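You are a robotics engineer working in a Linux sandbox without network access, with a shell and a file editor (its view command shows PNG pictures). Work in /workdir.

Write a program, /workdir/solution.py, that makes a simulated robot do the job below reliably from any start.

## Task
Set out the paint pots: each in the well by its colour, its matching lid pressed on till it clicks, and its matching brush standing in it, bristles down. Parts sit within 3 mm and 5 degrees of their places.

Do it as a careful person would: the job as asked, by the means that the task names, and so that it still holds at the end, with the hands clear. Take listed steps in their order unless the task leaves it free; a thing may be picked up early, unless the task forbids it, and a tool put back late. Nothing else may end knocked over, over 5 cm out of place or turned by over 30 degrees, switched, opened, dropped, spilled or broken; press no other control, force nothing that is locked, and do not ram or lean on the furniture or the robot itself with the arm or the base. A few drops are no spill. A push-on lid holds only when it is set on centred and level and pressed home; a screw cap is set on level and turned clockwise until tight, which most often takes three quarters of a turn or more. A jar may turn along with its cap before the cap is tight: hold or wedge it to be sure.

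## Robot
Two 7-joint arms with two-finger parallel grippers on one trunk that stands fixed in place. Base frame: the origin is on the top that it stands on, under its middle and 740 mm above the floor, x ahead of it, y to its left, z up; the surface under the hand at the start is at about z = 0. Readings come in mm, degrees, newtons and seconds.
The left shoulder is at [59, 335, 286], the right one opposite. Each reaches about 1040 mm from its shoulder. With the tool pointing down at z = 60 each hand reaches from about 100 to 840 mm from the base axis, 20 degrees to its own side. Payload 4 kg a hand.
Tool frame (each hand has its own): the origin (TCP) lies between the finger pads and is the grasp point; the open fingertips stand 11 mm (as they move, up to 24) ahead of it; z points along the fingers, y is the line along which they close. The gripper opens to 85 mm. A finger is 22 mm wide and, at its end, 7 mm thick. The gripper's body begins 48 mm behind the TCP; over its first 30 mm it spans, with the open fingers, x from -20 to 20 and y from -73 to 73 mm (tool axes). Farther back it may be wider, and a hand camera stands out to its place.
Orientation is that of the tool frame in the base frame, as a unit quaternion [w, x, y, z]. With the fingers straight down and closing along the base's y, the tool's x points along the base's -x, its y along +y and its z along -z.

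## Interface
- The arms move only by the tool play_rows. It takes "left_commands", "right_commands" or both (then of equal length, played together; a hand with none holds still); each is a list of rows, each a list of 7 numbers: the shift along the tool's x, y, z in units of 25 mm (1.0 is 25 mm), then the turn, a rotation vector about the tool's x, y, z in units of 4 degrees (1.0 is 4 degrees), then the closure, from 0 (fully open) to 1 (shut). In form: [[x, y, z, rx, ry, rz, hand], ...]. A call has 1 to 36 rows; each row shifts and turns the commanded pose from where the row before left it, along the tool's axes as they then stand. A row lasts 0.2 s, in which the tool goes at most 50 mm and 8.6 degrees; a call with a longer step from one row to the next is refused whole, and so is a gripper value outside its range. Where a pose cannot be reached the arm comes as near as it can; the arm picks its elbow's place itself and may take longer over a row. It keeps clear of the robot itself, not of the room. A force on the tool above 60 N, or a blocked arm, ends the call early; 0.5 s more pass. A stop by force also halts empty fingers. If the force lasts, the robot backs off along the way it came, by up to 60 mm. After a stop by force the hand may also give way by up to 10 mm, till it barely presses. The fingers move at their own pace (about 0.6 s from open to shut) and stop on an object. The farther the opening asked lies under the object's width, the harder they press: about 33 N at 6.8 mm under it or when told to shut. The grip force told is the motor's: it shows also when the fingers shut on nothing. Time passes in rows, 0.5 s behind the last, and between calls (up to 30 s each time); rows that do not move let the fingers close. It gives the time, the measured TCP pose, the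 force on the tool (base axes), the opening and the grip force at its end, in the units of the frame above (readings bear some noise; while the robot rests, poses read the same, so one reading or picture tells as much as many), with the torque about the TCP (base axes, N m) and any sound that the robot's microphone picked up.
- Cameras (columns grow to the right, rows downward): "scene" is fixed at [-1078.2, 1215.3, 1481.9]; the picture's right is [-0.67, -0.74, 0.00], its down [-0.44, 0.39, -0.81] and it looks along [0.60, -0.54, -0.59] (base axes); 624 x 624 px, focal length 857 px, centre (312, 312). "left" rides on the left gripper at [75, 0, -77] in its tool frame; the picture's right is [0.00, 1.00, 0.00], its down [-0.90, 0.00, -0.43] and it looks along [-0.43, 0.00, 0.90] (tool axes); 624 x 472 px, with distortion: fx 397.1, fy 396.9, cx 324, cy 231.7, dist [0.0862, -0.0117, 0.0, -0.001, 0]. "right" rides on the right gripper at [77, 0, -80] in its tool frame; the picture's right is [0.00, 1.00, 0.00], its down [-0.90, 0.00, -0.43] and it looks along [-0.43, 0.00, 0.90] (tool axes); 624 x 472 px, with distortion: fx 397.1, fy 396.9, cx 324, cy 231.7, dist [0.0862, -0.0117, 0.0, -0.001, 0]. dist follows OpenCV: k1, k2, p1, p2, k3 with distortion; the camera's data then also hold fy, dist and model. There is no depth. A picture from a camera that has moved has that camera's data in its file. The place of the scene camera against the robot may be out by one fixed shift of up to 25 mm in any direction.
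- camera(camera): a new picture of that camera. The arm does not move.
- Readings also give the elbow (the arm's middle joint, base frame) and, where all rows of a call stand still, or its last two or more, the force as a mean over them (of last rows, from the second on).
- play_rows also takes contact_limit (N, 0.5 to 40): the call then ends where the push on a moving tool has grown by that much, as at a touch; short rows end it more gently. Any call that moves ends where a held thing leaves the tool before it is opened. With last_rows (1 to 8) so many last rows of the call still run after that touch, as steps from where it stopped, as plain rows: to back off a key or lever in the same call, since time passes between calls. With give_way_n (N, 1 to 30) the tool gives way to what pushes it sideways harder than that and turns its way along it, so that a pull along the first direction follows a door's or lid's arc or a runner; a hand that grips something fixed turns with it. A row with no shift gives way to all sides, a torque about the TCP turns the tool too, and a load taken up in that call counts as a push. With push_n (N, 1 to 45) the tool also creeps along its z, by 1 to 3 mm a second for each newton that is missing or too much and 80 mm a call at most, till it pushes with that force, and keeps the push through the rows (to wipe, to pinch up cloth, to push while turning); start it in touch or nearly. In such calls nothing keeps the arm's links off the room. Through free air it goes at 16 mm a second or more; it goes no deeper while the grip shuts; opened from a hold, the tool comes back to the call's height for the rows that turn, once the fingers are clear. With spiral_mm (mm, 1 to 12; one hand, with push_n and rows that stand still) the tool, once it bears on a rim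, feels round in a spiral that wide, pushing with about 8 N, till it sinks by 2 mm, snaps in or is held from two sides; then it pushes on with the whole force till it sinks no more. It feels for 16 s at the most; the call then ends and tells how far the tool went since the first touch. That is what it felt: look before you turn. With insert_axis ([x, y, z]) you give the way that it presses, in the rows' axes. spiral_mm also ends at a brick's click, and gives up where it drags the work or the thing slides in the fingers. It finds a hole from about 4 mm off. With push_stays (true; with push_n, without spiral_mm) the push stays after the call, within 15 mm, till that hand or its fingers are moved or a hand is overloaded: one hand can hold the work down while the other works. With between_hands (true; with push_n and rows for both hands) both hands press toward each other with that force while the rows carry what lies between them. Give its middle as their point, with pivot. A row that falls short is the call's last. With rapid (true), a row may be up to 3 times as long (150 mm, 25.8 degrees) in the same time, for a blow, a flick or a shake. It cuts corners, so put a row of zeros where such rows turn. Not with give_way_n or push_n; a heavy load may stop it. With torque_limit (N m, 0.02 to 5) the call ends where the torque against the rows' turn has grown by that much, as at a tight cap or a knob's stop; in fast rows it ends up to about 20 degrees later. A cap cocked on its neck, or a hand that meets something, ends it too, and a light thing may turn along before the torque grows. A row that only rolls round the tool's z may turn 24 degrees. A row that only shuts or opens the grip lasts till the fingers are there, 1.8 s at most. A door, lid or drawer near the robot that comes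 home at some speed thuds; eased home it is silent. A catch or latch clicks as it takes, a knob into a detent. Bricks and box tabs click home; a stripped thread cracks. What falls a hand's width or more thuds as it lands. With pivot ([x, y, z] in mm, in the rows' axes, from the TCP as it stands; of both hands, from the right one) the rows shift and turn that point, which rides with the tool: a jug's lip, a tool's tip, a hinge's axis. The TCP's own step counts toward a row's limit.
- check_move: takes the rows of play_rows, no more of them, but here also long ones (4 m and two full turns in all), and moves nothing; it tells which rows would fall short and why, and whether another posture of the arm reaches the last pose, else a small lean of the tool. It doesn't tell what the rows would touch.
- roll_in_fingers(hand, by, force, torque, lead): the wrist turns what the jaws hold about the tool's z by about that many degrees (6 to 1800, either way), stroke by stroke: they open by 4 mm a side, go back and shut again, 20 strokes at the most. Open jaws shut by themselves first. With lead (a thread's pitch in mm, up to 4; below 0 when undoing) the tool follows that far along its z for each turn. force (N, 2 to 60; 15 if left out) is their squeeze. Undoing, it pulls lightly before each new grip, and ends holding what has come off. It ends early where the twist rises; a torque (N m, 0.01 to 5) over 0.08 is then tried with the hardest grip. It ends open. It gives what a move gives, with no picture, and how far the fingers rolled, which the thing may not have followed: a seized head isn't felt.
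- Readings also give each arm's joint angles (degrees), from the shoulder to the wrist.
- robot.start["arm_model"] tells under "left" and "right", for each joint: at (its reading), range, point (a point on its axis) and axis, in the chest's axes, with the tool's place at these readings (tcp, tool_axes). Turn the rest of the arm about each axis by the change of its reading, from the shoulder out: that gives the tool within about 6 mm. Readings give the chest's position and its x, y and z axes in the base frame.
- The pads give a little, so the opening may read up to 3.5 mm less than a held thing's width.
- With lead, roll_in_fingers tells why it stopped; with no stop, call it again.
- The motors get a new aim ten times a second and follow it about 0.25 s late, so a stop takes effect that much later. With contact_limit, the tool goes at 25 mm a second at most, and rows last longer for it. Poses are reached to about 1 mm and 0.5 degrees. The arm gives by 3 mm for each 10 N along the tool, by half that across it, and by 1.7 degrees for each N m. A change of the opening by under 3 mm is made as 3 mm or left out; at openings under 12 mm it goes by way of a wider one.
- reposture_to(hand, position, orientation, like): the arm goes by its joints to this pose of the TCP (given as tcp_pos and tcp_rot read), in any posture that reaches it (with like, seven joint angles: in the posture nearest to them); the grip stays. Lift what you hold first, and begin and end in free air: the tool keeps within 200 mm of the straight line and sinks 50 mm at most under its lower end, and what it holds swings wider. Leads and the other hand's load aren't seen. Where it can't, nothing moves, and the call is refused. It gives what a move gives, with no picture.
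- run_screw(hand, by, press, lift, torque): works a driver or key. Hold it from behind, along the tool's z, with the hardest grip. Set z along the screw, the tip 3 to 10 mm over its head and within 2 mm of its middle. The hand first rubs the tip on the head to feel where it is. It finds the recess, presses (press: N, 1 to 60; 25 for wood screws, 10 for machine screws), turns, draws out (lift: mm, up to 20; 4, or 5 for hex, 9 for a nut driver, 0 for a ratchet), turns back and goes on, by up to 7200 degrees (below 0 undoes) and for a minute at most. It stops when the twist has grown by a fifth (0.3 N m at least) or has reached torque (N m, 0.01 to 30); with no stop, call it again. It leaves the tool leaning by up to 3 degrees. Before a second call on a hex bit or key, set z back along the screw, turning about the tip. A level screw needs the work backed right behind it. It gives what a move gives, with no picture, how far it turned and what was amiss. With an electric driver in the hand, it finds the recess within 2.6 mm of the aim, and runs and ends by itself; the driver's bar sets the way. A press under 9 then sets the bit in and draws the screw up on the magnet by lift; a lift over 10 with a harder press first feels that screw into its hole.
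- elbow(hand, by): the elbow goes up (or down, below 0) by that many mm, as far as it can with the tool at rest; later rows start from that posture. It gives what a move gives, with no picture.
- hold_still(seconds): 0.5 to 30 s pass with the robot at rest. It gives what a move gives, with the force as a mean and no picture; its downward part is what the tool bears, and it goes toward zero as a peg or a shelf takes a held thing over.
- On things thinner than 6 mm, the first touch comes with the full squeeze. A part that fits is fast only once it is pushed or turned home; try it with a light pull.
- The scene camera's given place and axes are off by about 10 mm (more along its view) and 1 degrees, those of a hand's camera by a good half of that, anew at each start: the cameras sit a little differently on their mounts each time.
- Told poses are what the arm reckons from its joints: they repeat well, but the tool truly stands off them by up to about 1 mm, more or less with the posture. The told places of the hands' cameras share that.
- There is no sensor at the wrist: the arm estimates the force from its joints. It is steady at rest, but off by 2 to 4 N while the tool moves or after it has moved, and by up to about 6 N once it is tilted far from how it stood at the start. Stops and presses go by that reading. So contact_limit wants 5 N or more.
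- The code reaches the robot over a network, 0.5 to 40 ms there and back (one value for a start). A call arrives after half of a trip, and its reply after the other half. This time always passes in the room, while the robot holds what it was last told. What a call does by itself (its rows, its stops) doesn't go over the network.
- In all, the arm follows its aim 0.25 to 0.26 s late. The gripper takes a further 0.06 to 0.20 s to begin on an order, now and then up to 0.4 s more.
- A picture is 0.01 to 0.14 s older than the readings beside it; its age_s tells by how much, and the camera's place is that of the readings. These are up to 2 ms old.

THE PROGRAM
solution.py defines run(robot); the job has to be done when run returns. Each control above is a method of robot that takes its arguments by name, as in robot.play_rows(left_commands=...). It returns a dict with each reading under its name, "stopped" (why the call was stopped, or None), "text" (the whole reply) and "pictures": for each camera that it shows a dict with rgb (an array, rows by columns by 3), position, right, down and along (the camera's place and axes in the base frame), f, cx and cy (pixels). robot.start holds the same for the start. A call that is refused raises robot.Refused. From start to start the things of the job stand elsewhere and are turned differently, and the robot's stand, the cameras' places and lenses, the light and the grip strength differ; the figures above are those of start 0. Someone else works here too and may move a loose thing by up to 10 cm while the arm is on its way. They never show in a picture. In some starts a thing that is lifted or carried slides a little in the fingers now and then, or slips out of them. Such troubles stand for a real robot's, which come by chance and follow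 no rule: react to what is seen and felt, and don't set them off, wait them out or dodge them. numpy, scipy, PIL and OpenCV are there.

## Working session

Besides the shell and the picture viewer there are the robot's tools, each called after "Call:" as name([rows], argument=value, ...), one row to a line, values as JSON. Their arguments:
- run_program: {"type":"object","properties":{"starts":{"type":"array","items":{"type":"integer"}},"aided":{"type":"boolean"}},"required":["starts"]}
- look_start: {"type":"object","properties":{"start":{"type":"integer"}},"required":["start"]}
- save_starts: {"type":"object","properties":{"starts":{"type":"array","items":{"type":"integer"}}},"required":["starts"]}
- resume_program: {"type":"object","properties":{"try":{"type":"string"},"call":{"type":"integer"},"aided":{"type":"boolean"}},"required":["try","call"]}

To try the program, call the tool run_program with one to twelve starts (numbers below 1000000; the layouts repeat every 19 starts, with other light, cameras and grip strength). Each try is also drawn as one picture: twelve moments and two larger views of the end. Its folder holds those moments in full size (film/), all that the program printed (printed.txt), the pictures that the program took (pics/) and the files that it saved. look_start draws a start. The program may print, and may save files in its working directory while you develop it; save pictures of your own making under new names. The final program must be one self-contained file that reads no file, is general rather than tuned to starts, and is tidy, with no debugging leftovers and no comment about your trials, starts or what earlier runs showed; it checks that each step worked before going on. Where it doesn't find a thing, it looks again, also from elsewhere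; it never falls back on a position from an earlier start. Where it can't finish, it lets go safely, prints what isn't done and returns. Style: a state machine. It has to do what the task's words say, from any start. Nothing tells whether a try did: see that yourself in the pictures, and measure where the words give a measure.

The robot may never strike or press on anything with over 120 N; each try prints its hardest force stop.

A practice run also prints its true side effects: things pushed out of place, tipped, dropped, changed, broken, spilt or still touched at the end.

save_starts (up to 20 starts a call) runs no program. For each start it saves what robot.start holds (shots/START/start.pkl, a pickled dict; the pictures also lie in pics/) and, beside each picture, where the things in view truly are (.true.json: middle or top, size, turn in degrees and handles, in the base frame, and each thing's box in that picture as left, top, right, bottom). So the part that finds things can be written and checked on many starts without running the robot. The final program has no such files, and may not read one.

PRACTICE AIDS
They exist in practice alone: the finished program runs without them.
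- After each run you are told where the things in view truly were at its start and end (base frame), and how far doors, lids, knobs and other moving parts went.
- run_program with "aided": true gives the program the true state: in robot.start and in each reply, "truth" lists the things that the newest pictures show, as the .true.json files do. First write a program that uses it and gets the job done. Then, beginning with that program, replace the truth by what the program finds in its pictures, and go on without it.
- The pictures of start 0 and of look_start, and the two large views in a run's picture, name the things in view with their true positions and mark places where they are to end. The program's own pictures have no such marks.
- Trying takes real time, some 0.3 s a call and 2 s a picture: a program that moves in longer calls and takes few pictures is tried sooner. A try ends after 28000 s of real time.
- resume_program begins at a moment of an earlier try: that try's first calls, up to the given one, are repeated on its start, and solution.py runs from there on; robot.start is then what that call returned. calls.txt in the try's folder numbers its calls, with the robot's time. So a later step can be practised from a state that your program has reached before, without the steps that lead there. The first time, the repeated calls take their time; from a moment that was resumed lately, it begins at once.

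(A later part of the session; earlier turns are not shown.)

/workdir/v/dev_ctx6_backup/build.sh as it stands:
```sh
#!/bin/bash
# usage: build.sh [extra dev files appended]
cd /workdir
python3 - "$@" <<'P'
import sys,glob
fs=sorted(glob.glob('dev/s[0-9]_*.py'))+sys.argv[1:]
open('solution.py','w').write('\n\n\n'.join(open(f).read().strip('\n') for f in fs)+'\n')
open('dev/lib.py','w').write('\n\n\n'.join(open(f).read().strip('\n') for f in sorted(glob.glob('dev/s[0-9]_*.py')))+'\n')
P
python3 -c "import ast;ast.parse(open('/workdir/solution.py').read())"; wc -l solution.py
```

```bash
cd /workdir; dev/build.sh dev/dbg.py dev/x2.py; cat dev/sm.py; cat dev/s6_job.py
```

```text
2147 solution.py
# sm.py RUNPREFIX : compact summary of each run's log
import sys,glob,re
for d in sorted(sum((glob.glob('/workdir/runs/'+a+'*') for a in sys.argv[1:]),[])):
    try: T=open(d+'/log.txt').read().split('\n')
    except OSError: continue
    n=int(d.split('start')[1]); o=[]; key=''
    for i,l in enumerate(T):
        m=re.match(r"([A-Z]+) \('(\w+)', '(\w)",l)
        if m: key=m[3]+m[2]
        if l.startswith(('MAP','SEARCH','LAY')): o.append(l.split()[0])
        if 'SETBACK' in l: o.append(f'[{i+1} {key}:{l[10:50]}]')
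        if 'AFTER' in l: o.append(('~' if 'stand' in l else key[:2]+':')+l.split()[-1])
        if 'left the' in l and 'play' in l and 'w 4' not in l or 'spiral' in l: o.append(f'<{i+1} {key} '+('spiral' if 'spiral' in l else 'left')+'>')
        if 'TURNED' in l: o.append(f'<{i+1} {l.strip()[:22]}>')
        if 'thud' in l: o.append(f'<{i+1} thud>')
        m=re.search(r'inspect.*moved \[(.*?)\] ([\d.]+) score ([\d.]+)',l)
        if m and float(m[3])>.7 and (max(abs(float(x)) for x in m[1].split())>4.5 or float(m[2])>4): o.append(f'<{i+1} {key} slid {m[1].split()} {m[2]}>'.replace("'",''))
    print(d.split('/')[-1],f'L{n%19}',*o)
# ---------------------------------------------------------------- the job

# Points on the table that each hand looks at to map it (y toward the hand's own side).
MAP_POINTS = ((110, 130), (210, 400), (430, 330), (520, 60), (700, 300), (290, 0))
TRAY_VIEWS = ((380, 95), (340, 165), (240, -130), (230, 150), (230, 25))       # distance and yaw
ENTRY = {"pot": 26.0, "lid": 15.0, "brush": 67.0}       # the height over its place at which a part is lined up
SLACK = {"pot": 9.0, "lid": 4.5, "brush": 15.0}         # stopped this short of its place, it is in its seat
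SHORT = {"pot": [0.0], "lid": [0.0], "brush": [0.0, 12.0, 24.0]}    # heights over its place to let it go at
LAID = {                                                # heights and tilts to lay it aside at
    "pot": [(31, 0), (27, 90)],
    "lid": [(24, 0), (24, 60), (29, 76)],
    "brush": [(18, 90)],
}
TRIES = 6               # for each part
SEEN, SURE = 0.65, 0.8  # the shares of an outline that have to be borne out, and that leave no doubt
PRESS_HOLD = Hold(22.5, -fingertip(38), 0, 38, 38, 42)      # the fingertips on a lid's flat ring
STAND_HOLD = Hold(52, 0, 0, 11, 9, 52)                      # the fingers round the end of a standing brush


class State(Enum):
    CALIBRATE = auto()
    MAP = auto()
    CHOOSE = auto()
    SEARCH = auto()
    FIND = auto()
    PICK = auto()
    CARRY = auto()
    INSERT = auto()
    RELEASE = auto()
    PRESS = auto()
    STAND = auto()
    CHECK = auto()
    LAY = auto()
    RECOVER = auto()
    REVIEW = auto()
    END = auto()


FINISH = {"pot": State.CHECK, "lid": State.PRESS, "brush": State.STAND}     # what follows once a part is in its seat


def name(key):
    return f"{key[1]} {key[0]}" if key else "table"


def in_seat(kind, pose, home):
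    """Whether a part is so near its place that it need not be taken again."""
    along, play, lean = (-36.0, 6, 12) if kind == "brush" else (0.0, 3, 5)      # a brush is judged at the lid's hole
    offset = pose.at(along) - home.at(along)
    return np.linalg.norm(offset[:2]) < play and abs(offset[2]) < 4 and pose.tilt() < lean


def in_place(kind, pose, home, slack=0.0):
    """Whether a part is as it should end.  A brush shows its lean best at its top."""
    middle, top = (np.linalg.norm((pose.at(along) - home.centre)[:2]) for along in (0, 80))
    return in_seat(kind, pose, home) and (kind != "brush" or (middle < 2.1 + slack and top < 3.5 + 1.5 * slack))


class Job:
    """The state machine.  Each state is the method of its name, and returns the next state."""

    def __init__(self, robot):
        self.scene = Scene()
        self.body = Body(robot, self.scene)
        self.key = self.plan = self.hand = self.witness = None
        self.survey, self.views = [], []        # the latest pictures of the table, and of the part in work
        self.fumbles = 0                        # setbacks since the part in work was taken
        self.clicked = set()
        self.tries, self.alarms, self.presses, self.visits = Counter(), Counter(), Counter(), Counter()
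        self.calibrated = False

    def run(self):
        state = State.CALIBRATE
        while state is not State.END and self.visits[State.RECOVER] < 60:
            self.visits[state] += 1
            try:
                state = getattr(self, state.name.lower())()
            except Setback as setback:
                print(f"{state.name.lower()} {name(self.key)}: {setback}")
                state = State.RECOVER
        self.end()

    # ------------------------------------------------------------ getting to know the table

    def calibrate(self):
        """Finds the tray, and from it how each hand's camera sits."""
        body, scene = self.body, self.scene
        for hand in HANDS:
            body.slide(hand, np.r_[body.pose(hand)[0][:2], 360.0], step=30)
        places = []
        for hand in HANDS:
            side = body.arms[hand].side
            body.stow(other_hand(hand))
            for x, y in ((290, 0), (290, 140), (290, -140), (420, 0), (170, 0)):
                target = (x, y, 0) if scene.tray is None else on_table(scene.tray, UP)
                picture = body.look(hand, target, 450, (0, 12, 25), 30 * side)
                if picture and find_tray(picture, scene):
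                    break
            else:
                raise Setback("the tray is not in sight")
            pictures = [picture]
            for distance, yaw in TRAY_VIEWS:
                picture = body.look(hand, on_table(scene.tray, (-10, 0, TRAY_TOP)), distance, (0, 12, 25), yaw * side)
                if picture:
                    pictures.append(picture)
                    agreement = calibrate(pictures, scene, [20, 20, 3])
            if len(pictures) < 4 or agreement.min() < 0.5:
                raise Setback(f"the {hand} camera's pictures of the tray do not agree")
            places.append(scene.tray)
        scene.tray, self.calibrated = np.mean(places, axis=0), True
        return State.MAP

    def map(self):
        """Looks over the whole table, and notes the furniture and the loose parts."""
        body, scene, pictures = self.body, self.scene, []
        for hand in sorted(HANDS, key=body.is_stowed):
            body.stow(other_hand(hand))
            pictures += [body.look(hand, (x, y * body.arms[hand].side, 0), 480) for x, y in MAP_POINTS]
        self.survey = [picture for picture in pictures if picture]
        find_furniture(self.survey, scene)
        for place in (scene.rest, scene.block):
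            if place is not None:
                self.survey += self.look_at(on_table(place, (0, 0, 30)), 400)
        if any(place is None for place in (scene.rest, scene.block, scene.leaflet)):
            self.look_further()
        find_furniture(self.survey, scene)
        loose = [key for key in product(KINDS, COLOURS) if key not in scene.done]
        for key in loose:
            scene.parts.pop(key, None)
        for least in (0.85, SEEN - 0.1):
            for key in [key for key in loose if key not in scene.parts]:
                pose, score = self.best_pose(key, self.survey)
                if score > least:
                    scene.parts[key] = pose
        return State.CHOOSE

    def look_further(self):
        """Adds pictures of the whole table from other places."""
        for y, x in product((560, 190, -190, -560), (120, 360, 600)):
            target = np.array([x, y, 0.0]) + self.body.rng.uniform(-50, 50, 3) * [1, 1, 0]
            before = [picture.axes[2] for picture in nearest(self.survey, target)[:1]]
            self.survey += self.look_at(target, 430, slants=(25, 12, 38, 0), unlike=before)

    def look_at(self, target, distance, **options):
        """A list with a picture of a point, by the nearer hand if it can; empty if neither can."""
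        for hand in sorted(HANDS, key=lambda h: -self.body.arms[h].side * target[1] + 100 * self.body.is_stowed(h)):
            self.body.stow(other_hand(hand))
            picture = self.body.look(hand, target, distance, **options)
            if picture:
                return [picture]
        return []

    def view_part(self, point, axis=UP):
        """Adds a close picture of the part in work, from a new direction.  A lying pot is looked at end on."""
        slants, unlike = (25, 12, 38, 0), [picture.axes[2] for picture in self.views]
        if self.key[0] == "pot" and abs(axis[2]) < 0.5:
            slants, unlike = (50, 38, 25, 12), unlike + [side * across(axis)[0] - UP for side in (-1, 1)]
        self.views += self.look_at(point, 270, slants=slants, unlike=unlike, without=list(product(KINDS, self.key[1:])))

    def best_pose(self, key, pictures, anyhow=False):
        """Where the pictures show a part, and how well: at rest, in its seat, or anyhow, as after a fall."""
        found = [locate(key, pictures, self.scene)]
        if found[0][1] < 0.85 and self.tries[key]:
            pose, score = seated(key, pictures, self.scene)
            if score > 0 and in_seat(key[0], pose, self.scene.home(key)):
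                found.append((pose, score))
        if anyhow and all(score < SURE for _, score in found):
            found.append(locate(key, pictures, self.scene, anyhow))
        return max(found, key=lambda result: result[1])

    def alarmed(self, picture):
        """Whether a picture calls for a new map.  One part's turn gives rise to two at the most."""
        if self.alarms[self.key] >= 2 or not shows_change(picture, self.scene):
            return False
        self.alarms[self.key] += 1
        self.tries[self.key] -= 1
        print("something on the table has moved")
        return True

    # ------------------------------------------------------------ finding a part and taking it

    def choose(self):
        """All pots come first, then the lids, then the brushes.  A part that gave trouble waits its turn."""
        done = self.scene.done
        for below, kind in zip((None,) + KINDS, KINDS):
            ready = [(kind, colour) for colour in COLOURS if (kind, colour) not in done
                     and self.tries[kind, colour] < TRIES and (below is None or (below, colour) in done)]
            if ready:
                self.key = min(ready, key=lambda key: self.tries[key] // 3)
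                self.tries[self.key] += 1
                return State.FIND if self.key in self.scene.parts else State.SEARCH
        return State.REVIEW

    def search(self):
        """Looks for a part that is not on the map, however it lies, wherever its colour shows."""
        scene, key = self.scene, self.key
        for further in (False, True):
            if further:
                self.look_further()
            for point in traces(key, self.survey, scene)[:3]:
                self.views = []
                for _ in range(3):
                    self.view_part(point)
                pose, score = self.best_pose(key, self.views, anyhow=True)
                if score > SEEN:
                    scene.parts[key] = pose
                    return State.FIND
        self.tries[key] += 1
        raise Setback("it is not in sight")

    def find(self):
        """Looks closely at the part, from more sides if there is any doubt, and plans its move."""
        scene, key = self.scene, self.key
        self.views, self.witness = [], None
        for count in range(1, 5):
            known = scene.parts[key]
            self.view_part(known.centre, known.axis)
            pose, score = self.best_pose(key, self.views, anyhow=count == 3)
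            if score > SEEN:
                scene.parts[key] = settled(key[0], pose)
                sure = count >= 3 or (score > SURE and count >= min(self.tries[key], 2))
                if sure and pose.is_near(known, 5, 10):
                    break
        else:
            raise Setback("it is not where it was seen")
        if self.alarmed(self.views[-1]):
            return State.MAP
        refit_racks(self.views, pose.centre, scene)
        if in_seat(key[0], pose, scene.home(key)) and self.presses[key] < 2:
            return FINISH[key[0]]
        self.plan = self.plan_home(scene.parts[key]) or self.plan_aside()
        if self.plan is None:
            raise Setback("no grasp takes it to its place")
        self.hand = self.plan.hand
        return State.PICK

    def solids_for(self, hand):
        """What a hand has to keep clear of as it works at the part."""
        return self.scene.room() + self.scene.things([self.key]) + self.body.arms[other_hand(hand)].solids(STOWED)

    def plan_home(self, pose, limit=np.inf):
        """A move that takes the part from a pose to its place."""
        kind, home = self.key[0], self.scene.home(self.key)
        obstacles = {hand: self.solids_for(hand) for hand in HANDS}
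        targets = [(home.raised(height), height / 8) for height in SHORT[kind]]
        return plan_move(self.body.arms, obstacles, kind, HOLDS[kind], pose, targets, limit)

    def free_places(self):
        """Poses in which the part can be laid down, with room round it, on either side of the table."""
        x, y = grid(np.arange(180.0, 560.0, 20.0), np.arange(-460.0, 461.0, 20.0))
        spots = np.c_[x, y, np.full(len(x), 20.0)]
        solids = self.solids_for("left")[1:] + [self.body.arms["left"].column]
        merit = distance_to(solids, spots, 170.0) - 0.15 * np.hypot(x - 380, np.abs(y) - 200)
        merit -= 1000 * ~self.scene.on_top(spots, 110)
        best = [np.argmax(merit - 1000 * (side * y < 0)) for side in (1, -1)]
        return [Pose(np.array([x[k], y[k], height]), turn(UP, yaw) @ turn([0, 1, 0], tilt) @ UP)
                for height, tilt in LAID[self.key[0]] for k in best for yaw in (range(0, 360, 30) if tilt else [0])]

    def plan_aside(self):
        """A move that lays the part on the table so that a second one can take it to its place."""
        kind, targets = self.key[0], []
        for pose in self.free_places():
            onward = self.plan_home(pose.raised(-part_points(kind, pose)[:, 2].min()), 10.0)
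            if onward:
                targets.append((pose, onward.cost))
        obstacles, holds = {hand: self.solids_for(hand) for hand in HANDS}, HOLDS[kind] + SPARE_HOLDS[kind]
        plan = plan_move(self.body.arms, obstacles, kind, holds, self.scene.parts[self.key], targets)
        return plan and replace(plan, aside=True)

    def pick(self):
        """Takes a last look from just above the part, then grips it and lifts it."""
        body, scene, key, plan, hand = self.body, self.scene, self.key, self.plan, self.hand
        body.stow(other_hand(hand))
        body.travel(hand, plan.pick.hover_angles, plan.pick.hover, plan.pick.axes)
        body.grip(hand, plan.hold.opening)
        picture, known = body.picture(hand), scene.parts[key]
        if self.alarmed(picture):
            return State.MAP
        pose, score = measure(key, known, self.views + [picture], scene.things([key]), [4, 4, 3, 3, 3], 12)
        if score < SEEN or np.linalg.norm(pose.centre - known.centre) > 6:
            raise Setback("it is not where it was seen")
        pose = scene.parts[key] = settled(key[0], pose)
        axes = swing(known.axis, pose.axis) @ plan.pick.axes
        position = pose.centre - axes @ plan.held.centre
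        body.move(hand, position - BACK_OFF * axes[:, 2], axes)
        opening = body.opening(hand)
        if not body.feel(hand, position, axes) or abs(body.opening(hand) - opening) > 1.5:
            body.let_go(hand, plan.hold.opening)
            raise Setback("the fingers met something on their way to it")
        body.grip(hand, plan.hold.squeeze)
        if not body.holds(hand) or abs(body.opening(hand) - plan.hold.width) > 7:
            body.let_go(hand, plan.hold.opening)
            raise Setback("the fingers did not get it")
        held = scene.parts.pop(key).seen_from(*body.pose(hand))
        body.load[hand] = key, Pose(held.centre * [1, 0, 1], unit(held.axis * [1, 0, 1]))
        self.fumbles, self.presses[key], body.clicked = 0, 0, False
        body.rise(hand)
        if not body.holds(hand):
            raise Setback("it did not come up with the hand")
        return State.LAY if plan.aside else State.CARRY

    # ------------------------------------------------------------ setting it in its place

    def carried(self):
        return self.body.load[self.hand][1].carried_to(*self.body.pose(self.hand))

    def take_over(self, targets):
        """Takes the held part to above the handiest of the targets.  Returns that and the way to it."""
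        body, hand = self.body, self.hand
        held, here, solids = body.load[hand][1], body.angles(hand), self.solids_for(hand)
        ways = [(way.cost + effort(here, way.lifted_angles) + target.tilt() / 30, target, way) for target in targets
                for way in reaches(body.arms[hand], self.key[0], self.plan.hold, held, target, solids)]
        if not ways:
            raise Setback("it cannot be set down as it is held")
        _, target, way = min(ways, key=lambda choice: choice[0])
        body.stow(other_hand(hand))
        body.travel(hand, way.lifted_angles, way.lifted, way.axes)
        return target, way

    def carry(self):
        """Takes the part to above its place, and measures how it sits in the fingers."""
        for _ in range(3):
            before = self.body.load[self.hand][1]
            _, way = self.take_over([self.plan.target])
            if self.key[0] == "brush":
                self.post_witness(way)
            self.inspect()
            if self.body.load[self.hand][1].is_near(before, 6, 6):
                break
        return State.INSERT

    def post_witness(self, way):
        """Sets the other hand where its camera sees the brush's tip and the lid, across the fingers."""
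        body, arm = self.body, self.body.arms[self.hand]
        low = arm.follow(way.lifted_angles[None], way.position[None], way.axes[None])[0]
        back = arm.follow(low[None], way.hover[None], way.axes[None])[0]
        ahead = np.cross(UP, way.axes[:, 1])
        picture = body.look(other_hand(self.hand), self.scene.well(self.key[1], 95), 260, (55, 45, 65),
                            unlike=[side * ahead - 0.7 * UP for side in (-1, 1)], without=[("lid", self.key[1])],
                            avoid=arm.solids(low) + arm.solids(back))
        self.witness = other_hand(self.hand) if picture else None

    def inspect(self):
        """Measures, against the tray, where the held part is, and notes how it sits in the fingers."""
        body, scene, key, hand = self.body, self.scene, self.key, self.hand
        if not body.holds(hand):
            raise Setback("it has slipped out of the fingers")
        expected = self.carried()
        pictures = [body.picture(viewer) for viewer in (hand, self.witness) if viewer]
        for picture in pictures:
            picture.arms = []
            register(picture, scene, scene.things() + part_solids(key[0], expected))
        pose, score = in_fingers(key, expected, self.plan.hold, pictures, scene.things())
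        if score < 0.45:
            raise Setback("it cannot be made out in the fingers")
        body.load[hand] = key, pose.seen_from(*body.pose(hand))

    def bring(self, wanted):
        """The pose of the tool that puts the held part at the wanted pose."""
        held, axes = self.body.load[self.hand][1], self.body.pose(self.hand)[1]
        axes = swing(axes @ held.axis, wanted.axis) @ axes
        return wanted.centre - axes @ held.centre, axes

    def insert(self):
        """Lines the part up just over its seat, and lowers it in by feel."""
        body, key, hand, target = self.body, self.key, self.hand, self.plan.target
        over = self.scene.home(key).raised(ENTRY[key[0]])
        for _ in range(4):
            body.move(hand, *self.bring(over), gently=True)
            self.inspect()
            if self.carried().is_near(over, 2, 2.5):
                break
        body.move(hand, *self.bring(over.raised(-3)))
        body.feel(hand, *self.bring(target.raised(-0.5 if key[0] == "brush" else -2)))
        if body.holds(hand) and self.carried().centre[2] > target.centre[2] + SLACK[key[0]]:
            axis = body.pose(hand)[1].T @ -UP
            body.rows(hand, np.zeros((3, 6)), push_n=9, spiral_mm=4, insert_axis=axis.tolist())
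            body.feel(hand, body.pose(hand)[0] + (target.centre[2] - self.carried().centre[2]) * UP)
        if not body.holds(hand):
            raise Setback("it has slipped out of the fingers")
        if self.carried().centre[2] > target.centre[2] + SLACK[key[0]]:
            raise Setback("it does not go in")
        return State.RELEASE

    def release(self):
        """Lets go of the part in its seat, and takes the hands away from it."""
        body, key = self.body, self.key
        self.scene.parts[key] = self.scene.home(key)
        body.let_go(self.hand, self.plan.hold.opening)
        if self.witness:
            body.stow(self.witness)
        if key[0] == "lid" and body.clicked:
            self.clicked.add(key)
        self.views = [body.picture(self.hand)] if key[0] == "pot" else []
        return FINISH[key[0]]

    def hover(self, hold, height, closing=0 * UP):
        """Takes a hand, fingers down, over the part in its seat, and adds a picture of the part.

        The fingers are to close along the level direction closing, if one is given.  Returns the part's
        pose, and the pose of the tool that has the hold at the height over the part's place.
        """
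        body, scene, key = self.body, self.scene, self.key
        ways = [(way.cost + 3 * effort(body.angles(hand), way.hover_angles) + 30 * abs(way.axes[:, 0] @ closing), hand, way)
                for hand in HANDS for way in reaches(body.arms[hand], key[0], hold, held_pose(hold, 0),
                                                     scene.home(key).raised(height), self.solids_for(hand))]
        if not ways:
            raise Setback("no hand gets over it")
        _, self.hand, way = min(ways, key=lambda choice: choice[0])
        body.stow(other_hand(self.hand))
        body.travel(self.hand, way.hover_angles, way.hover, way.axes)
        body.grip(self.hand, max(body.aim[self.hand], 52))
        self.views.append(body.picture(self.hand))
        shift = register(self.views[-1], scene, scene.part_solids())
        pose, score = seated(key, self.views, scene)
        if score < 0.5 or not in_seat(key[0], pose, scene.home(key)):
            raise Setback("it does not sit centred and level in its place")
        return pose, way.position - shift, way.axes

    def press(self):
        """Presses the lid home with the fingertips, straight from above, until it clicks."""
        body, key, self.views = self.body, self.key, []
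        if key not in self.clicked:
            self.presses[key] += 1
            _, position, axes = self.hover(PRESS_HOLD, 5)
            hand, body.clicked = self.hand, False
            body.grip(hand, PRESS_HOLD.squeeze)
            body.move(hand, position, axes)
            body.slide(hand, position - 12 * UP, step=3, contact_limit=6)
            for force in (22, 34, 45):
                if not body.clicked:
                    body.rows(hand, np.zeros((8, 6)), push_n=force)
            body.let_go(hand, PRESS_HOLD.opening)
            if not body.clicked:
                raise Setback("it did not click")
            self.clicked.add(key)
            self.views = [body.picture(hand)]
        return State.CHECK

    def stand(self):
        """Sets a leaning brush upright: the fingers close on it along its lean, and ease off again."""
        body, scene, key = self.body, self.scene, self.key
        home, clear = scene.home(key), 27.0
        for _ in range(8):
            self.views = []
            _, _, axes = self.hover(STAND_HOLD, clear)
            pose, _, _ = self.hover(STAND_HOLD, clear, axes[:, 0])
            if in_place("brush", pose, home):
                scene.parts[key] = pose
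                scene.done.add(key)
                return State.CHOOSE
            pose, position, axes = self.hover(STAND_HOLD, clear, unit(pose.axis * [1, 1, 0]))
            hand, lean = self.hand, unit(pose.axis * [1, 1, 0])
            foot, top = ((pose.at(along) - home.centre) * [1, 1, 0] for along in (-80, 80))
            position = position + unit(foot) * min(np.linalg.norm(foot), 1.2)
            axes = swing(axes[:, 1], lean * np.sign(axes[:, 1] @ lean)) @ axes
            body.move(hand, position + BACK_OFF * UP, axes)
            body.grip(hand, min(2 * np.linalg.norm(top) + 20, 70))
            body.move(hand, position - clear * UP, axes, gently=True)
            body.grip(hand, STAND_HOLD.squeeze)
            body.grip(hand, STAND_HOLD.width + 1.5)
            body.let_go(hand, STAND_HOLD.opening)
            body.move(hand, position + BACK_OFF * UP)
        raise Setback("it does not stay upright")

    def is_home(self, key):
        """Whether the latest pictures show a part in its place."""
        pose, score = seated(key, self.views, self.scene)
        return score > 0.5 and in_place(key[0], pose, self.scene.home(key), 1.4)

    def check(self):
        """Makes sure, from more sides if need be, that the part is in its place."""
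        scene, key = self.scene, self.key
        for _ in range(3):
            for picture in self.views[-1:]:
                register(picture, scene, scene.part_solids())
            if self.is_home(key):
                scene.parts[key] = scene.home(key)
                scene.done.add(key)
                return State.CHOOSE
            self.view_part(scene.home(key).centre)
        raise Setback("it is not seen in its place")

    # ------------------------------------------------------------ when things go wrong, and the end

    def lay(self):
        """Lays the held part on the table, to be taken anew."""
        body, hand = self.body, self.hand
        self.witness = None
        target, _ = self.take_over([self.plan.target] if self.plan.aside and not self.fumbles else self.free_places())
        with suppress(Setback):
            self.inspect()
            body.move(hand, *self.bring(target.raised(40)), gently=True)
        self.scene.parts[self.key] = self.set_down(hand)
        self.tries[self.key] -= self.plan.aside and self.visits[State.LAY] < 8
        return State.CHOOSE

    def set_down(self, hand):
        """Lowers what a hand holds until it meets something, and lets it go.  Returns where it was left."""
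        body = self.body
        body.feel(hand, body.pose(hand)[0] * [1, 1, 0])
        pose = self.carried()
        body.let_go(hand, self.plan.hold.opening)
        return pose

    def recover(self):
        """A part that is still in the fingers gets a second try and is then laid down; else all is mapped anew."""
        body, hand = self.body, self.hand
        if not self.calibrated:
            return State.CALIBRATE if self.visits[State.CALIBRATE] < 3 else State.END
        if hand and body.load[hand] and body.holds(hand):
            self.fumbles += 1
            if self.fumbles < 4:
                body.rise(hand)
                return State.CARRY if self.fumbles == 1 and not self.plan.aside else State.LAY
            self.set_down(hand)
        for hand in HANDS:
            body.load[hand] = None
            body.rise(hand)
        return State.MAP

    def review(self):
        """Looks at all that was set out once more.  What is not in its place goes back into work."""
        scene, self.views = self.scene, []
        for y in (90, 90, -90, -90):
            self.views += self.look_at(on_table(scene.tray, (0, y, 90)), 330, slants=(45, 38, 55, 25),
                                       without=list(scene.done), unlike=[picture.axes[2] for picture in self.views[-1:]])
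        for picture in self.views:
            register(picture, scene, scene.part_solids())
        amiss = set()
        for colour in COLOURS:          # a part that is in its place hides those under it, and vouches for them
            stack = [(kind, colour) for kind in KINDS[::-1] if (kind, colour) in scene.done]
            amiss.update(takewhile(lambda key: not self.is_home(key), stack))
        for key in amiss:
            print(f"the {name(key)} needs another look")
        scene.done -= amiss
        return State.CHOOSE if amiss and self.visits[State.REVIEW] < 4 else State.END

    def end(self):
        """Sets down what is still held, takes the arms away and reports."""
        body = self.body
        for hand in sorted(HANDS, key=lambda h: not body.load[h]):
            with suppress(Setback):
                if body.load[hand]:
                    self.set_down(hand)
                body.stow(hand)
        undone = [name(key) for key in product(KINDS, COLOURS) if key not in self.scene.done]
        print("Not done: " + ", ".join(undone) if undone else "All four paint pots are set out.")


def run(robot):
    Job(robot).run()
```

Call:
run_program(starts=[701,702,703,704,705,706], aided=true)

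```text
start 701: the program ran to its end; ended at 1509 s after 936 calls; force stops 0; side effects: none; picture: runs/034_start701/film.png
truly, at the start (base frame, mm): red paint pot middle [390.0, 259.0, 30.0], turned -72.0 degrees; red chubby brush middle [341.0, -420.0, 24.0], turned -58.0 degrees; yellow paint pot middle [514.0, 368.0, 30.0], turned 45.0 degrees; yellow chubby brush middle [261.0, -293.0, 24.0], turned -58.0 degrees; green paint pot middle [350.0, 444.0, 30.0], turned 50.0 degrees; green chubby brush middle [315.0, -378.0, 24.0], turned -58.0 degrees; blue paint pot middle [304.0, 273.0, 30.0], turned 132.0 degrees; blue chubby brush middle [289.0, -337.0, 24.0], turned -58.0 degrees; red funnel lid middle [474.0, 38.0, 29.0], turned -90.0 degrees; yellow funnel lid middle [474.0, -122.0, 29.0], turned -90.0 degrees; green funnel lid middle [473.0, 221.0, 23.0], turned -173.0 degrees; blue funnel lid middle [474.0, -42.0, 29.0], turned -90.0 degrees; lid block middle [474.0, -2.0, 19.0], turned -90.0 degrees; leaflet middle [631.0, -21.0, 133.0], turned -92.0 degrees; brush rest middle [302.0, -357.0, 13.0], turned -58.0 degrees
truly, at the end (base frame, mm): red paint pot middle [310.0, 140.0, 38.0], turned -96.0 degrees; red chubby brush middle [310.0, 141.0, 98.0], turned -39.0 degrees; yellow paint pot middle [310.0, 60.0, 38.0], turned -55.0 degrees; yellow chubby brush middle [310.0, 60.0, 98.0], turned 132.0 degrees; green paint pot middle [310.0, -20.0, 38.0], turned -20.0 degrees; green chubby brush middle [311.0, -22.0, 98.0], turned 146.0 degrees; blue paint pot middle [310.0, -100.0, 38.0], turned 171.0 degrees; blue chubby brush middle [309.0, -99.0, 98.0], turned -147.0 degrees; red funnel lid middle [310.0, 140.0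, 50.0], turned -81.0 degrees; yellow funnel lid middle [310.0, 60.0, 50.0], turned -31.0 degrees; green funnel lid middle [310.0, -20.0, 50.0], turned -174.0 degrees; blue funnel lid middle [310.0, -100.0, 50.0], turned 90.0 degrees
carry red pot: sabotage
carry blue lid: sabotage
carry green brush: sabotage
All four paint pots are set out.

start 702: the program ran to its end; ended at 1374 s after 824 calls; force stops 0; side effects: none; picture: runs/034_start702/film.png
truly, at the start (base frame, mm): red paint pot middle [396.0, 245.0, 30.0], turned 175.0 degrees; red chubby brush middle [301.0, -461.0, 24.0], turned -59.0 degrees; yellow paint pot middle [310.0, 409.0, 30.0], turned 101.0 degrees; yellow chubby brush middle [223.0, -332.0, 24.0], turned -59.0 degrees; green paint pot middle [149.0, 379.0, 30.0], turned -3.0 degrees; green chubby brush middle [275.0, -418.0, 24.0], turned -59.0 degrees; blue paint pot middle [286.0, 321.0, 30.0], turned 94.0 degrees; blue chubby brush middle [250.0, -377.0, 24.0], turned -59.0 degrees; red funnel lid middle [396.0, -9.0, 29.0], turned -79.0 degrees; yellow funnel lid middle [428.0, -165.0, 29.0], turned -79.0 degrees; blue funnel lid middle [412.0, -87.0, 29.0], turned -79.0 degrees; leaflet middle [627.0, -95.0, 133.0], turned -91.0 degrees; lid block middle [404.0, -48.0, 19.0], turned -79.0 degrees; brush rest middle [262.0, -397.0, 13.0], turned -59.0 degrees
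truly, at the end (base frame, mm): red paint pot middle [260.0, 90.0, 38.0], turned 125.0 degrees; red chubby brush middle [260.0, 89.0, 98.0], turned -119.0 degrees; yellow paint pot middle [260.0, 10.0, 38.0], turned 77.0 degrees; yellow chubby brush middle [259.0, 9.0, 98.0], turned -105.0 degrees; green chubby brush middle [261.0, -71.0, 98.0], turned -120.0 degrees; red funnel lid middle [260.0, 90.0, 50.0], turned -47.0 degrees; yellow funnel lid middle [260.0, 10.0, 50.0], turned -79.0 degrees; green funnel lid middle [260.0, -70.0, 50.0], turned -115.0 degrees; blue funnel lid middle [260.0, -150.0, 50.0], turned -78.0 degrees
carry yellow pot: sabotage
carry red lid: sabotage
carry blue brush: sabotage
All four paint pots are set out.

start 703: the program ran to its end; ended at 1541 s after 862 calls; force stops 0; side effects: none; picture: runs/034_start703/film.png
truly, at the start (base frame, mm): red paint pot middle [365.0, 172.0, 30.0], turned -107.0 degrees; red chubby brush middle [229.0, -446.0, 24.0], turned -100.0 degrees; yellow paint pot middle [427.0, 354.0, 30.0], turned -87.0 degrees; yellow chubby brush middle [255.0, -298.0, 24.0], turned -100.0 degrees; green paint pot middle [357.0, 431.0, 30.0], turned 91.0 degrees; green chubby brush middle [238.0, -397.0, 24.0], turned -100.0 degrees; blue paint pot middle [66.0, 212.0, 30.0], turned 81.0 degrees; blue chubby brush middle [246.0, -349.0, 24.0], turned -100.0 degrees; red funnel lid middle [406.0, 33.0, 28.0], turned 12.0 degrees; yellow funnel lid middle [405.0, -207.0, 28.0], turned 158.0 degrees; green funnel lid middle [308.0, 290.0, 23.0], turned -109.0 degrees; blue funnel lid middle [359.0, -114.0, 29.0], turned -90.0 degrees; leaflet middle [606.0, 51.0, 133.0], turned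 -88.0 degrees; brush rest middle [242.0, -373.0, 13.0], turned -100.0 degrees; lid block middle [360.0, -74.0, 19.0], turned -90.0 degrees
truly, at the end (base frame, mm): red paint pot middle [260.0, 90.0, 38.0], turned -78.0 degrees; red chubby brush middle [259.0, 91.0, 98.0], turned -119.0 degrees; yellow paint pot middle [260.0, 10.0, 38.0], turned -128.0 degrees; yellow chubby brush middle [260.0, 9.0, 98.0], turned 135.0 degrees; green paint pot middle [260.0, -70.0, 38.0], turned -4.0 degrees; green chubby brush middle [258.0, -70.0, 98.0], turned -105.0 degrees; blue paint pot middle [260.0, -150.0, 38.0], turned 71.0 degrees; blue chubby brush middle [260.0, -150.0, 98.0], turned 65.0 degrees; red funnel lid middle [260.0, 90.0, 50.0], turned 2.0 degrees; yellow funnel lid middle [260.0, 10.0, 50.0], turned 158.0 degrees; green funnel lid middle [260.0, -70.0, 50.0], turned -179.0 degrees; blue funnel lid middle [260.0, -150.0, 50.0], turned -110.0 degrees
carry green pot: sabotage
carry red lid: sabotage
carry red brush: sabotage
All four paint pots are set out.

start 704: the program ran to its end; ended at 1761 s after 1028 calls; force stops 0; side effects: none; picture: runs/034_start704/film.png
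truly, at the start (base frame, mm): red paint pot middle [364.0, 212.0, 30.0], turned -16.0 degrees; red chubby brush middle [296.0, -470.0, 24.0], turned -98.0 degrees; yellow chubby brush middle [318.0, -321.0, 24.0], turned -98.0 degrees; green paint pot middle [208.0, 361.0, 30.0], turned -108.0 degrees; green chubby brush middle [303.0, -420.0, 24.0], turned -98.0 degrees; blue paint pot middle [175.0, 162.0, 30.0], turned -19.0 degrees; blue chubby brush middle [310.0, -372.0, 24.0], turned -98.0 degrees; red funnel lid middle [392.0, -54.0, 20.0], turned -106.0 degrees; yellow funnel lid middle [318.0, -224.0, 29.0], turned -93.0 degrees; green funnel lid middle [305.0, 103.0, 29.0], turned -172.0 degrees; blue funnel lid middle [323.0, -144.0, 29.0], turned -93.0 degrees; leaflet middle [533.0, -79.0, 133.0], turned -90.0 degrees; brush rest middle [307.0, -396.0, 13.0], turned -98.0 degrees; lid block middle [325.0, -104.0, 19.0], turned -93.0 degrees
truly, at the end (base frame, mm): red paint pot middle [210.0, 40.0, 38.0], turned -7.0 degrees; red chubby brush middle [209.0, 40.0, 98.0], turned -60.0 degrees; yellow paint pot middle [210.0, -40.0, 38.0], turned -96.0 degrees; yellow chubby brush middle [211.0, -40.0, 98.0], turned -58.0 degrees; green paint pot middle [210.0, -120.0, 38.0], turned -111.0 degrees; green chubby brush middle [211.0, -120.0, 98.0], turned 161.0 degrees; blue paint pot middle [210.0, -200.0, 38.0], turned 12.0 degrees; blue chubby brush middle [212.0, -199.0, 98.0], turned -160.0 degrees; red funnel lid middle [210.0, 40.0, 50.0], turned 74.0 degrees; yellow funnel lid middle [210.0, -40.0, 50.0], turned -53.0 degrees; green funnel lid middle [210.0, -120.0, 50.0], turned 120.0 degrees; blue funnel lid middle [210.0, -200.0, 50.0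], turned -113.0 degrees
truly, parts that move: small castor wheel turns from 0 (shut) to 360 (open) degrees: -0 at the start, -0 to -0 on the way, -0 at the end
something on the table has moved
carry green pot: the left arm was stopped: stopped (left hand): the held thing left the tool; the commanded pose is now the measured one
carry red lid: sabotage
carry green brush: sabotage
All four paint pots are set out.

start 705: the program ran to its end; ended at 1468 s after 928 calls; force stops 0; side effects: none; picture: runs/034_start705/film.png
truly, at the start (base frame, mm): red paint pot middle [486.0, 256.0, 30.0], turned -48.0 degrees; red chubby brush middle [294.0, -406.0, 24.0], turned -60.0 degrees; yellow paint pot middle [395.0, 317.0, 30.0], turned 131.0 degrees; yellow chubby brush middle [220.0, -275.0, 24.0], turned -60.0 degrees; green paint pot middle [193.0, 411.0, 30.0], turned -43.0 degrees; green chubby brush middle [269.0, -362.0, 24.0], turned -60.0 degrees; blue chubby brush middle [246.0, -320.0, 24.0], turned -60.0 degrees; red funnel lid middle [432.0, 10.0, 29.0], turned -78.0 degrees; yellow funnel lid middle [476.0, -213.0, 20.0], turned 107.0 degrees; green funnel lid middle [477.0, 104.0, 20.0], turned -103.0 degrees; blue funnel lid middle [449.0, -68.0, 29.0], turned -78.0 degrees; lid block middle [441.0, -29.0, 19.0], turned -78.0 degrees; leaflet middle [653.0, -61.0, 133.0], turned -84.0 degrees; brush rest middle [258.0, -341.0, 13.0], turned -60.0 degrees
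truly, at the end (base frame, mm): red paint pot middle [310.0, 140.0, 38.0], turned -58.0 degrees; red chubby brush middle [310.0, 141.0, 98.0], turned -33.0 degrees; yellow paint pot middle [310.0, 60.0, 38.0], turned 28.0 degrees; yellow chubby brush middle [310.0, 61.0, 98.0], turned 146.0 degrees; green paint pot middle [310.0, -20.0, 38.0], turned -23.0 degrees; green chubby brush middle [310.0, -21.0, 98.0], turned -83.0 degrees; blue paint pot middle [310.0, -100.0, 38.0], turned -118.0 degrees; blue chubby brush middle [309.0, -99.0, 98.0], turned -140.0 degrees; red funnel lid middle [310.0, 140.0, 50.0], turned -48.0 degrees; yellow funnel lid middle [310.0, 60.0, 50.0], turned 136.0 degrees; green funnel lid middle [310.0, -20.0, 50.0], turned -116.0 degrees; blue funnel lid middle [310.0, -100.0, 50.0], turned -78.0 degrees
carry yellow pot: sabotage
carry yellow lid: sabotage
carry green brush: sabotage
All four paint pots are set out.

start 706: the program ran to its end; ended at 1538 s after 976 calls; force stops 0; side effects: none; picture: runs/034_start706/film.png
truly, at the start (base frame, mm): red paint pot middle [427.0, 255.0, 30.0], turned -28.0 degrees; yellow paint pot middle [377.0, 406.0, 30.0], turned -151.0 degrees; yellow chubby brush middle [215.0, -207.0, 24.0], turned -85.0 degrees; green paint pot middle [275.0, 420.0, 30.0], turned -122.0 degrees; green chubby brush middle [224.0, -307.0, 24.0], turned -85.0 degrees; blue paint pot middle [212.0, 306.0, 30.0], turned -21.0 degrees; blue chubby brush middle [220.0, -259.0, 24.0], turned -85.0 degrees; red funnel lid middle [430.0, 60.0, 29.0], turned -90.0 degrees; yellow funnel lid middle [408.0, -180.0, 23.0], turned -167.0 degrees; green funnel lid middle [430.0, 140.0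, 29.0], turned -90.0 degrees; blue funnel lid middle [430.0, -20.0, 29.0], turned -90.0 degrees; lid block middle [430.0, 20.0, 19.0], turned -90.0 degrees; leaflet middle [645.0, 9.0, 133.0], turned -98.0 degrees; brush rest middle [222.0, -283.0, 13.0], turned -85.0 degrees
truly, at the end (base frame, mm): red paint pot middle [310.0, 140.0, 38.0], turned 21.0 degrees; red chubby brush middle [312.0, 140.0, 98.0], turned -16.0 degrees; yellow paint pot middle [310.0, 60.0, 38.0], turned 95.0 degrees; yellow chubby brush middle [309.0, 59.0, 98.0], turned 125.0 degrees; green paint pot middle [310.0, -20.0, 38.0], turned -132.0 degrees; green chubby brush middle [310.0, -20.0, 98.0], turned -39.0 degrees; blue paint pot middle [310.0, -100.0, 38.0], turned 10.0 degrees; blue chubby brush middle [311.0, -100.0, 98.0], turned 75.0 degrees; red funnel lid middle [310.0, 140.0, 50.0], turned -63.0 degrees; yellow funnel lid middle [310.0, 60.0, 50.0], turned -174.0 degrees; green funnel lid middle [310.0, -20.0, 50.0], turned -140.0 degrees; blue funnel lid middle [310.0, -100.0, 50.0], turned -120.0 degrees
carry yellow pot: sabotage
carry yellow lid: sabotage
carry green brush: sabotage
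All four paint pots are set out.
```

```bash
cd /workdir; python3 dev/sm.py 034; ls runs/034_start702/pics | tail -4; python3 dev/mont.py v/a.png 2 1 $(ls runs/034_start702/pics/*.png | tail -4); cat dev/mont.py
```

```text
034_start701 L17 MAP rp:rpot@1.0:[307,129,47]t55 [61 rpot:sabotage] MAP <83 TURNED seated 0.50 [15> <84 TURNED seated 0.50 [15> <93 TURNED seated 0.50 [15> <95 TURNED seated 0.50 [16> bl:blid@0.9:[379,-74,23]t180 [372 blid:sabotage] MAP LAY rb:-1,-5t5 ~0,3t1 ~0,1t0 yb:2,-1t1 ~-4,2t5 ~0,-4t3 ~0,0t0 <711 thud> gb:gbrush@1.0:[309,-218,6]t90 [714 gbrush:sabotage] MAP gb:1,4t4 ~-1,5t6 ~1,-2t0 bb:-1,1t0
034_start702 L18 MAP yp:ypot@0.7:[500,106,25]t90 [94 ypot:sabotage] MAP <243 thud> rl:rlid@0.0:[397,-9,29]t0 [246 rlid:sabotage] MAP rb:2,-3t2 ~0,-1t0 yb:-1,-1t0 gb:4,-1t4 ~1,-1t1 <692 thud> bb:bbrush@0.3:[314,-334,19]t79 [695 bbrush:sabotage] MAP bb:-1,-1t0
034_start703 L0 MAP gp:gpot@0.9:[285,-85,53]t90 [125 gpot:sabotage] MAP <145 TURNED seated 0.50 [20> <146 TURNED seated 0.50 [20> SEARCH <153 TURNED seated 0.50 [21> <192 gpot spiral> rl:rlid@0.7:[317,80,44]t29 [255 rlid:sabotage] MAP rb:rbrush@0.5:[282,-202,28]t108 [487 rbrush:sabotage] MAP LAY rb:272,-455t90 rb:-1,1t1 yb:0,-1t0 gb:-2,1t0 ~-2,0t0 bb:1,-4t4 ~0,0t0
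034_start704 L1 MAP MAP <162 thud> [163 gpot:the left arm was stopped: stopped (left ] MAP rl:rlid@0.2:[404,-48,23]t180 [285 rlid:sabotage] MAP LAY rb:-4,-1t3 ~-3,-1t3 ~4,-1t3 ~-2,-1t1 ~0,-2t1 yb:1,0t1 <746 thud> gb:gbrush@0.8:[408,-397,6]t90 [749 gbrush:sabotage] MAP gb:5,0t5 ~1,0t1 bb:-1,-5t4 ~2,1t1
034_start705 L2 MAP <88 thud> yp:ypot@0.1:[333,355,25]t90 [91 ypot:sabotage] MAP yl:ylid@0.0:[484,-209,20]t60 [295 ylid:sabotage] MAP rb:-4,-1t4 ~0,1t1 yb:2,-3t3 ~0,1t0 <625 thud> gb:gbrush@0.6:[292,-204,6]t90 [628 gbrush:sabotage] MAP gb:0,-1t0 bb:2,-6t6 ~-1,2t0 ~5,-4t6 ~-1,1t0 ~-1,1t0 ~-1,1t0
034_start706 L3 MAP yp:ypot@0.9:[299,63,48]t41 [96 ypot:sabotage] MAP <116 TURNED seated 0.50 [17> <117 TURNED seated 0.50 [17> SEARCH <125 TURNED seated 0.50 [18> yl:ylid@1.0:[310,60,54]t10 [294 ylid:sabotage] MAP SEARCH rb:-5,-1t5 ~2,-2t2 ~2,0t0 yb:0,1t2 ~-1,-1t1 gb:gbrush@1.0:[231,-213,22]t103 [652 gbrush:sabotage] MAP gb:-1,-4t3 ~0,-4t3 ~-1,3t2 ~0,0t0 bb:-2,-3t3 ~3,1t3 ~1,3t2 ~1,0t0
881_right.json
881_right.png
884_right.json
884_right.png
import sys,cv2,numpy as np,os
def mont(files,out,cols=2,scale=1.0):
    ims=[]
    for f in files:
        im=cv2.imread(f) if isinstance(f,str) else f
        im=cv2.resize(im,None,fx=scale,fy=scale,interpolation=cv2.INTER_AREA if scale<1 else cv2.INTER_CUBIC)
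        if isinstance(f,str): cv2.putText(im,os.path.basename(f),(4,14),0,0.45,(255,255,255),1)
        ims.append(im)
    h=max(i.shape[0] for i in ims); w=max(i.shape[1] for i in ims)
    rows=(len(ims)+cols-1)//cols
    M=np.zeros((rows*h,cols*w,3),np.uint8)
    for k,i in enumerate(ims): M[k//cols*h:k//cols*h+i.shape[0],k%cols*w:k%cols*w+i.shape[1]]=i
    cv2.imwrite(out,M)
if __name__=='__main__':
    mont(sys.argv[4:],sys.argv[1],int(sys.argv[2]),float(sys.argv[3]))
```

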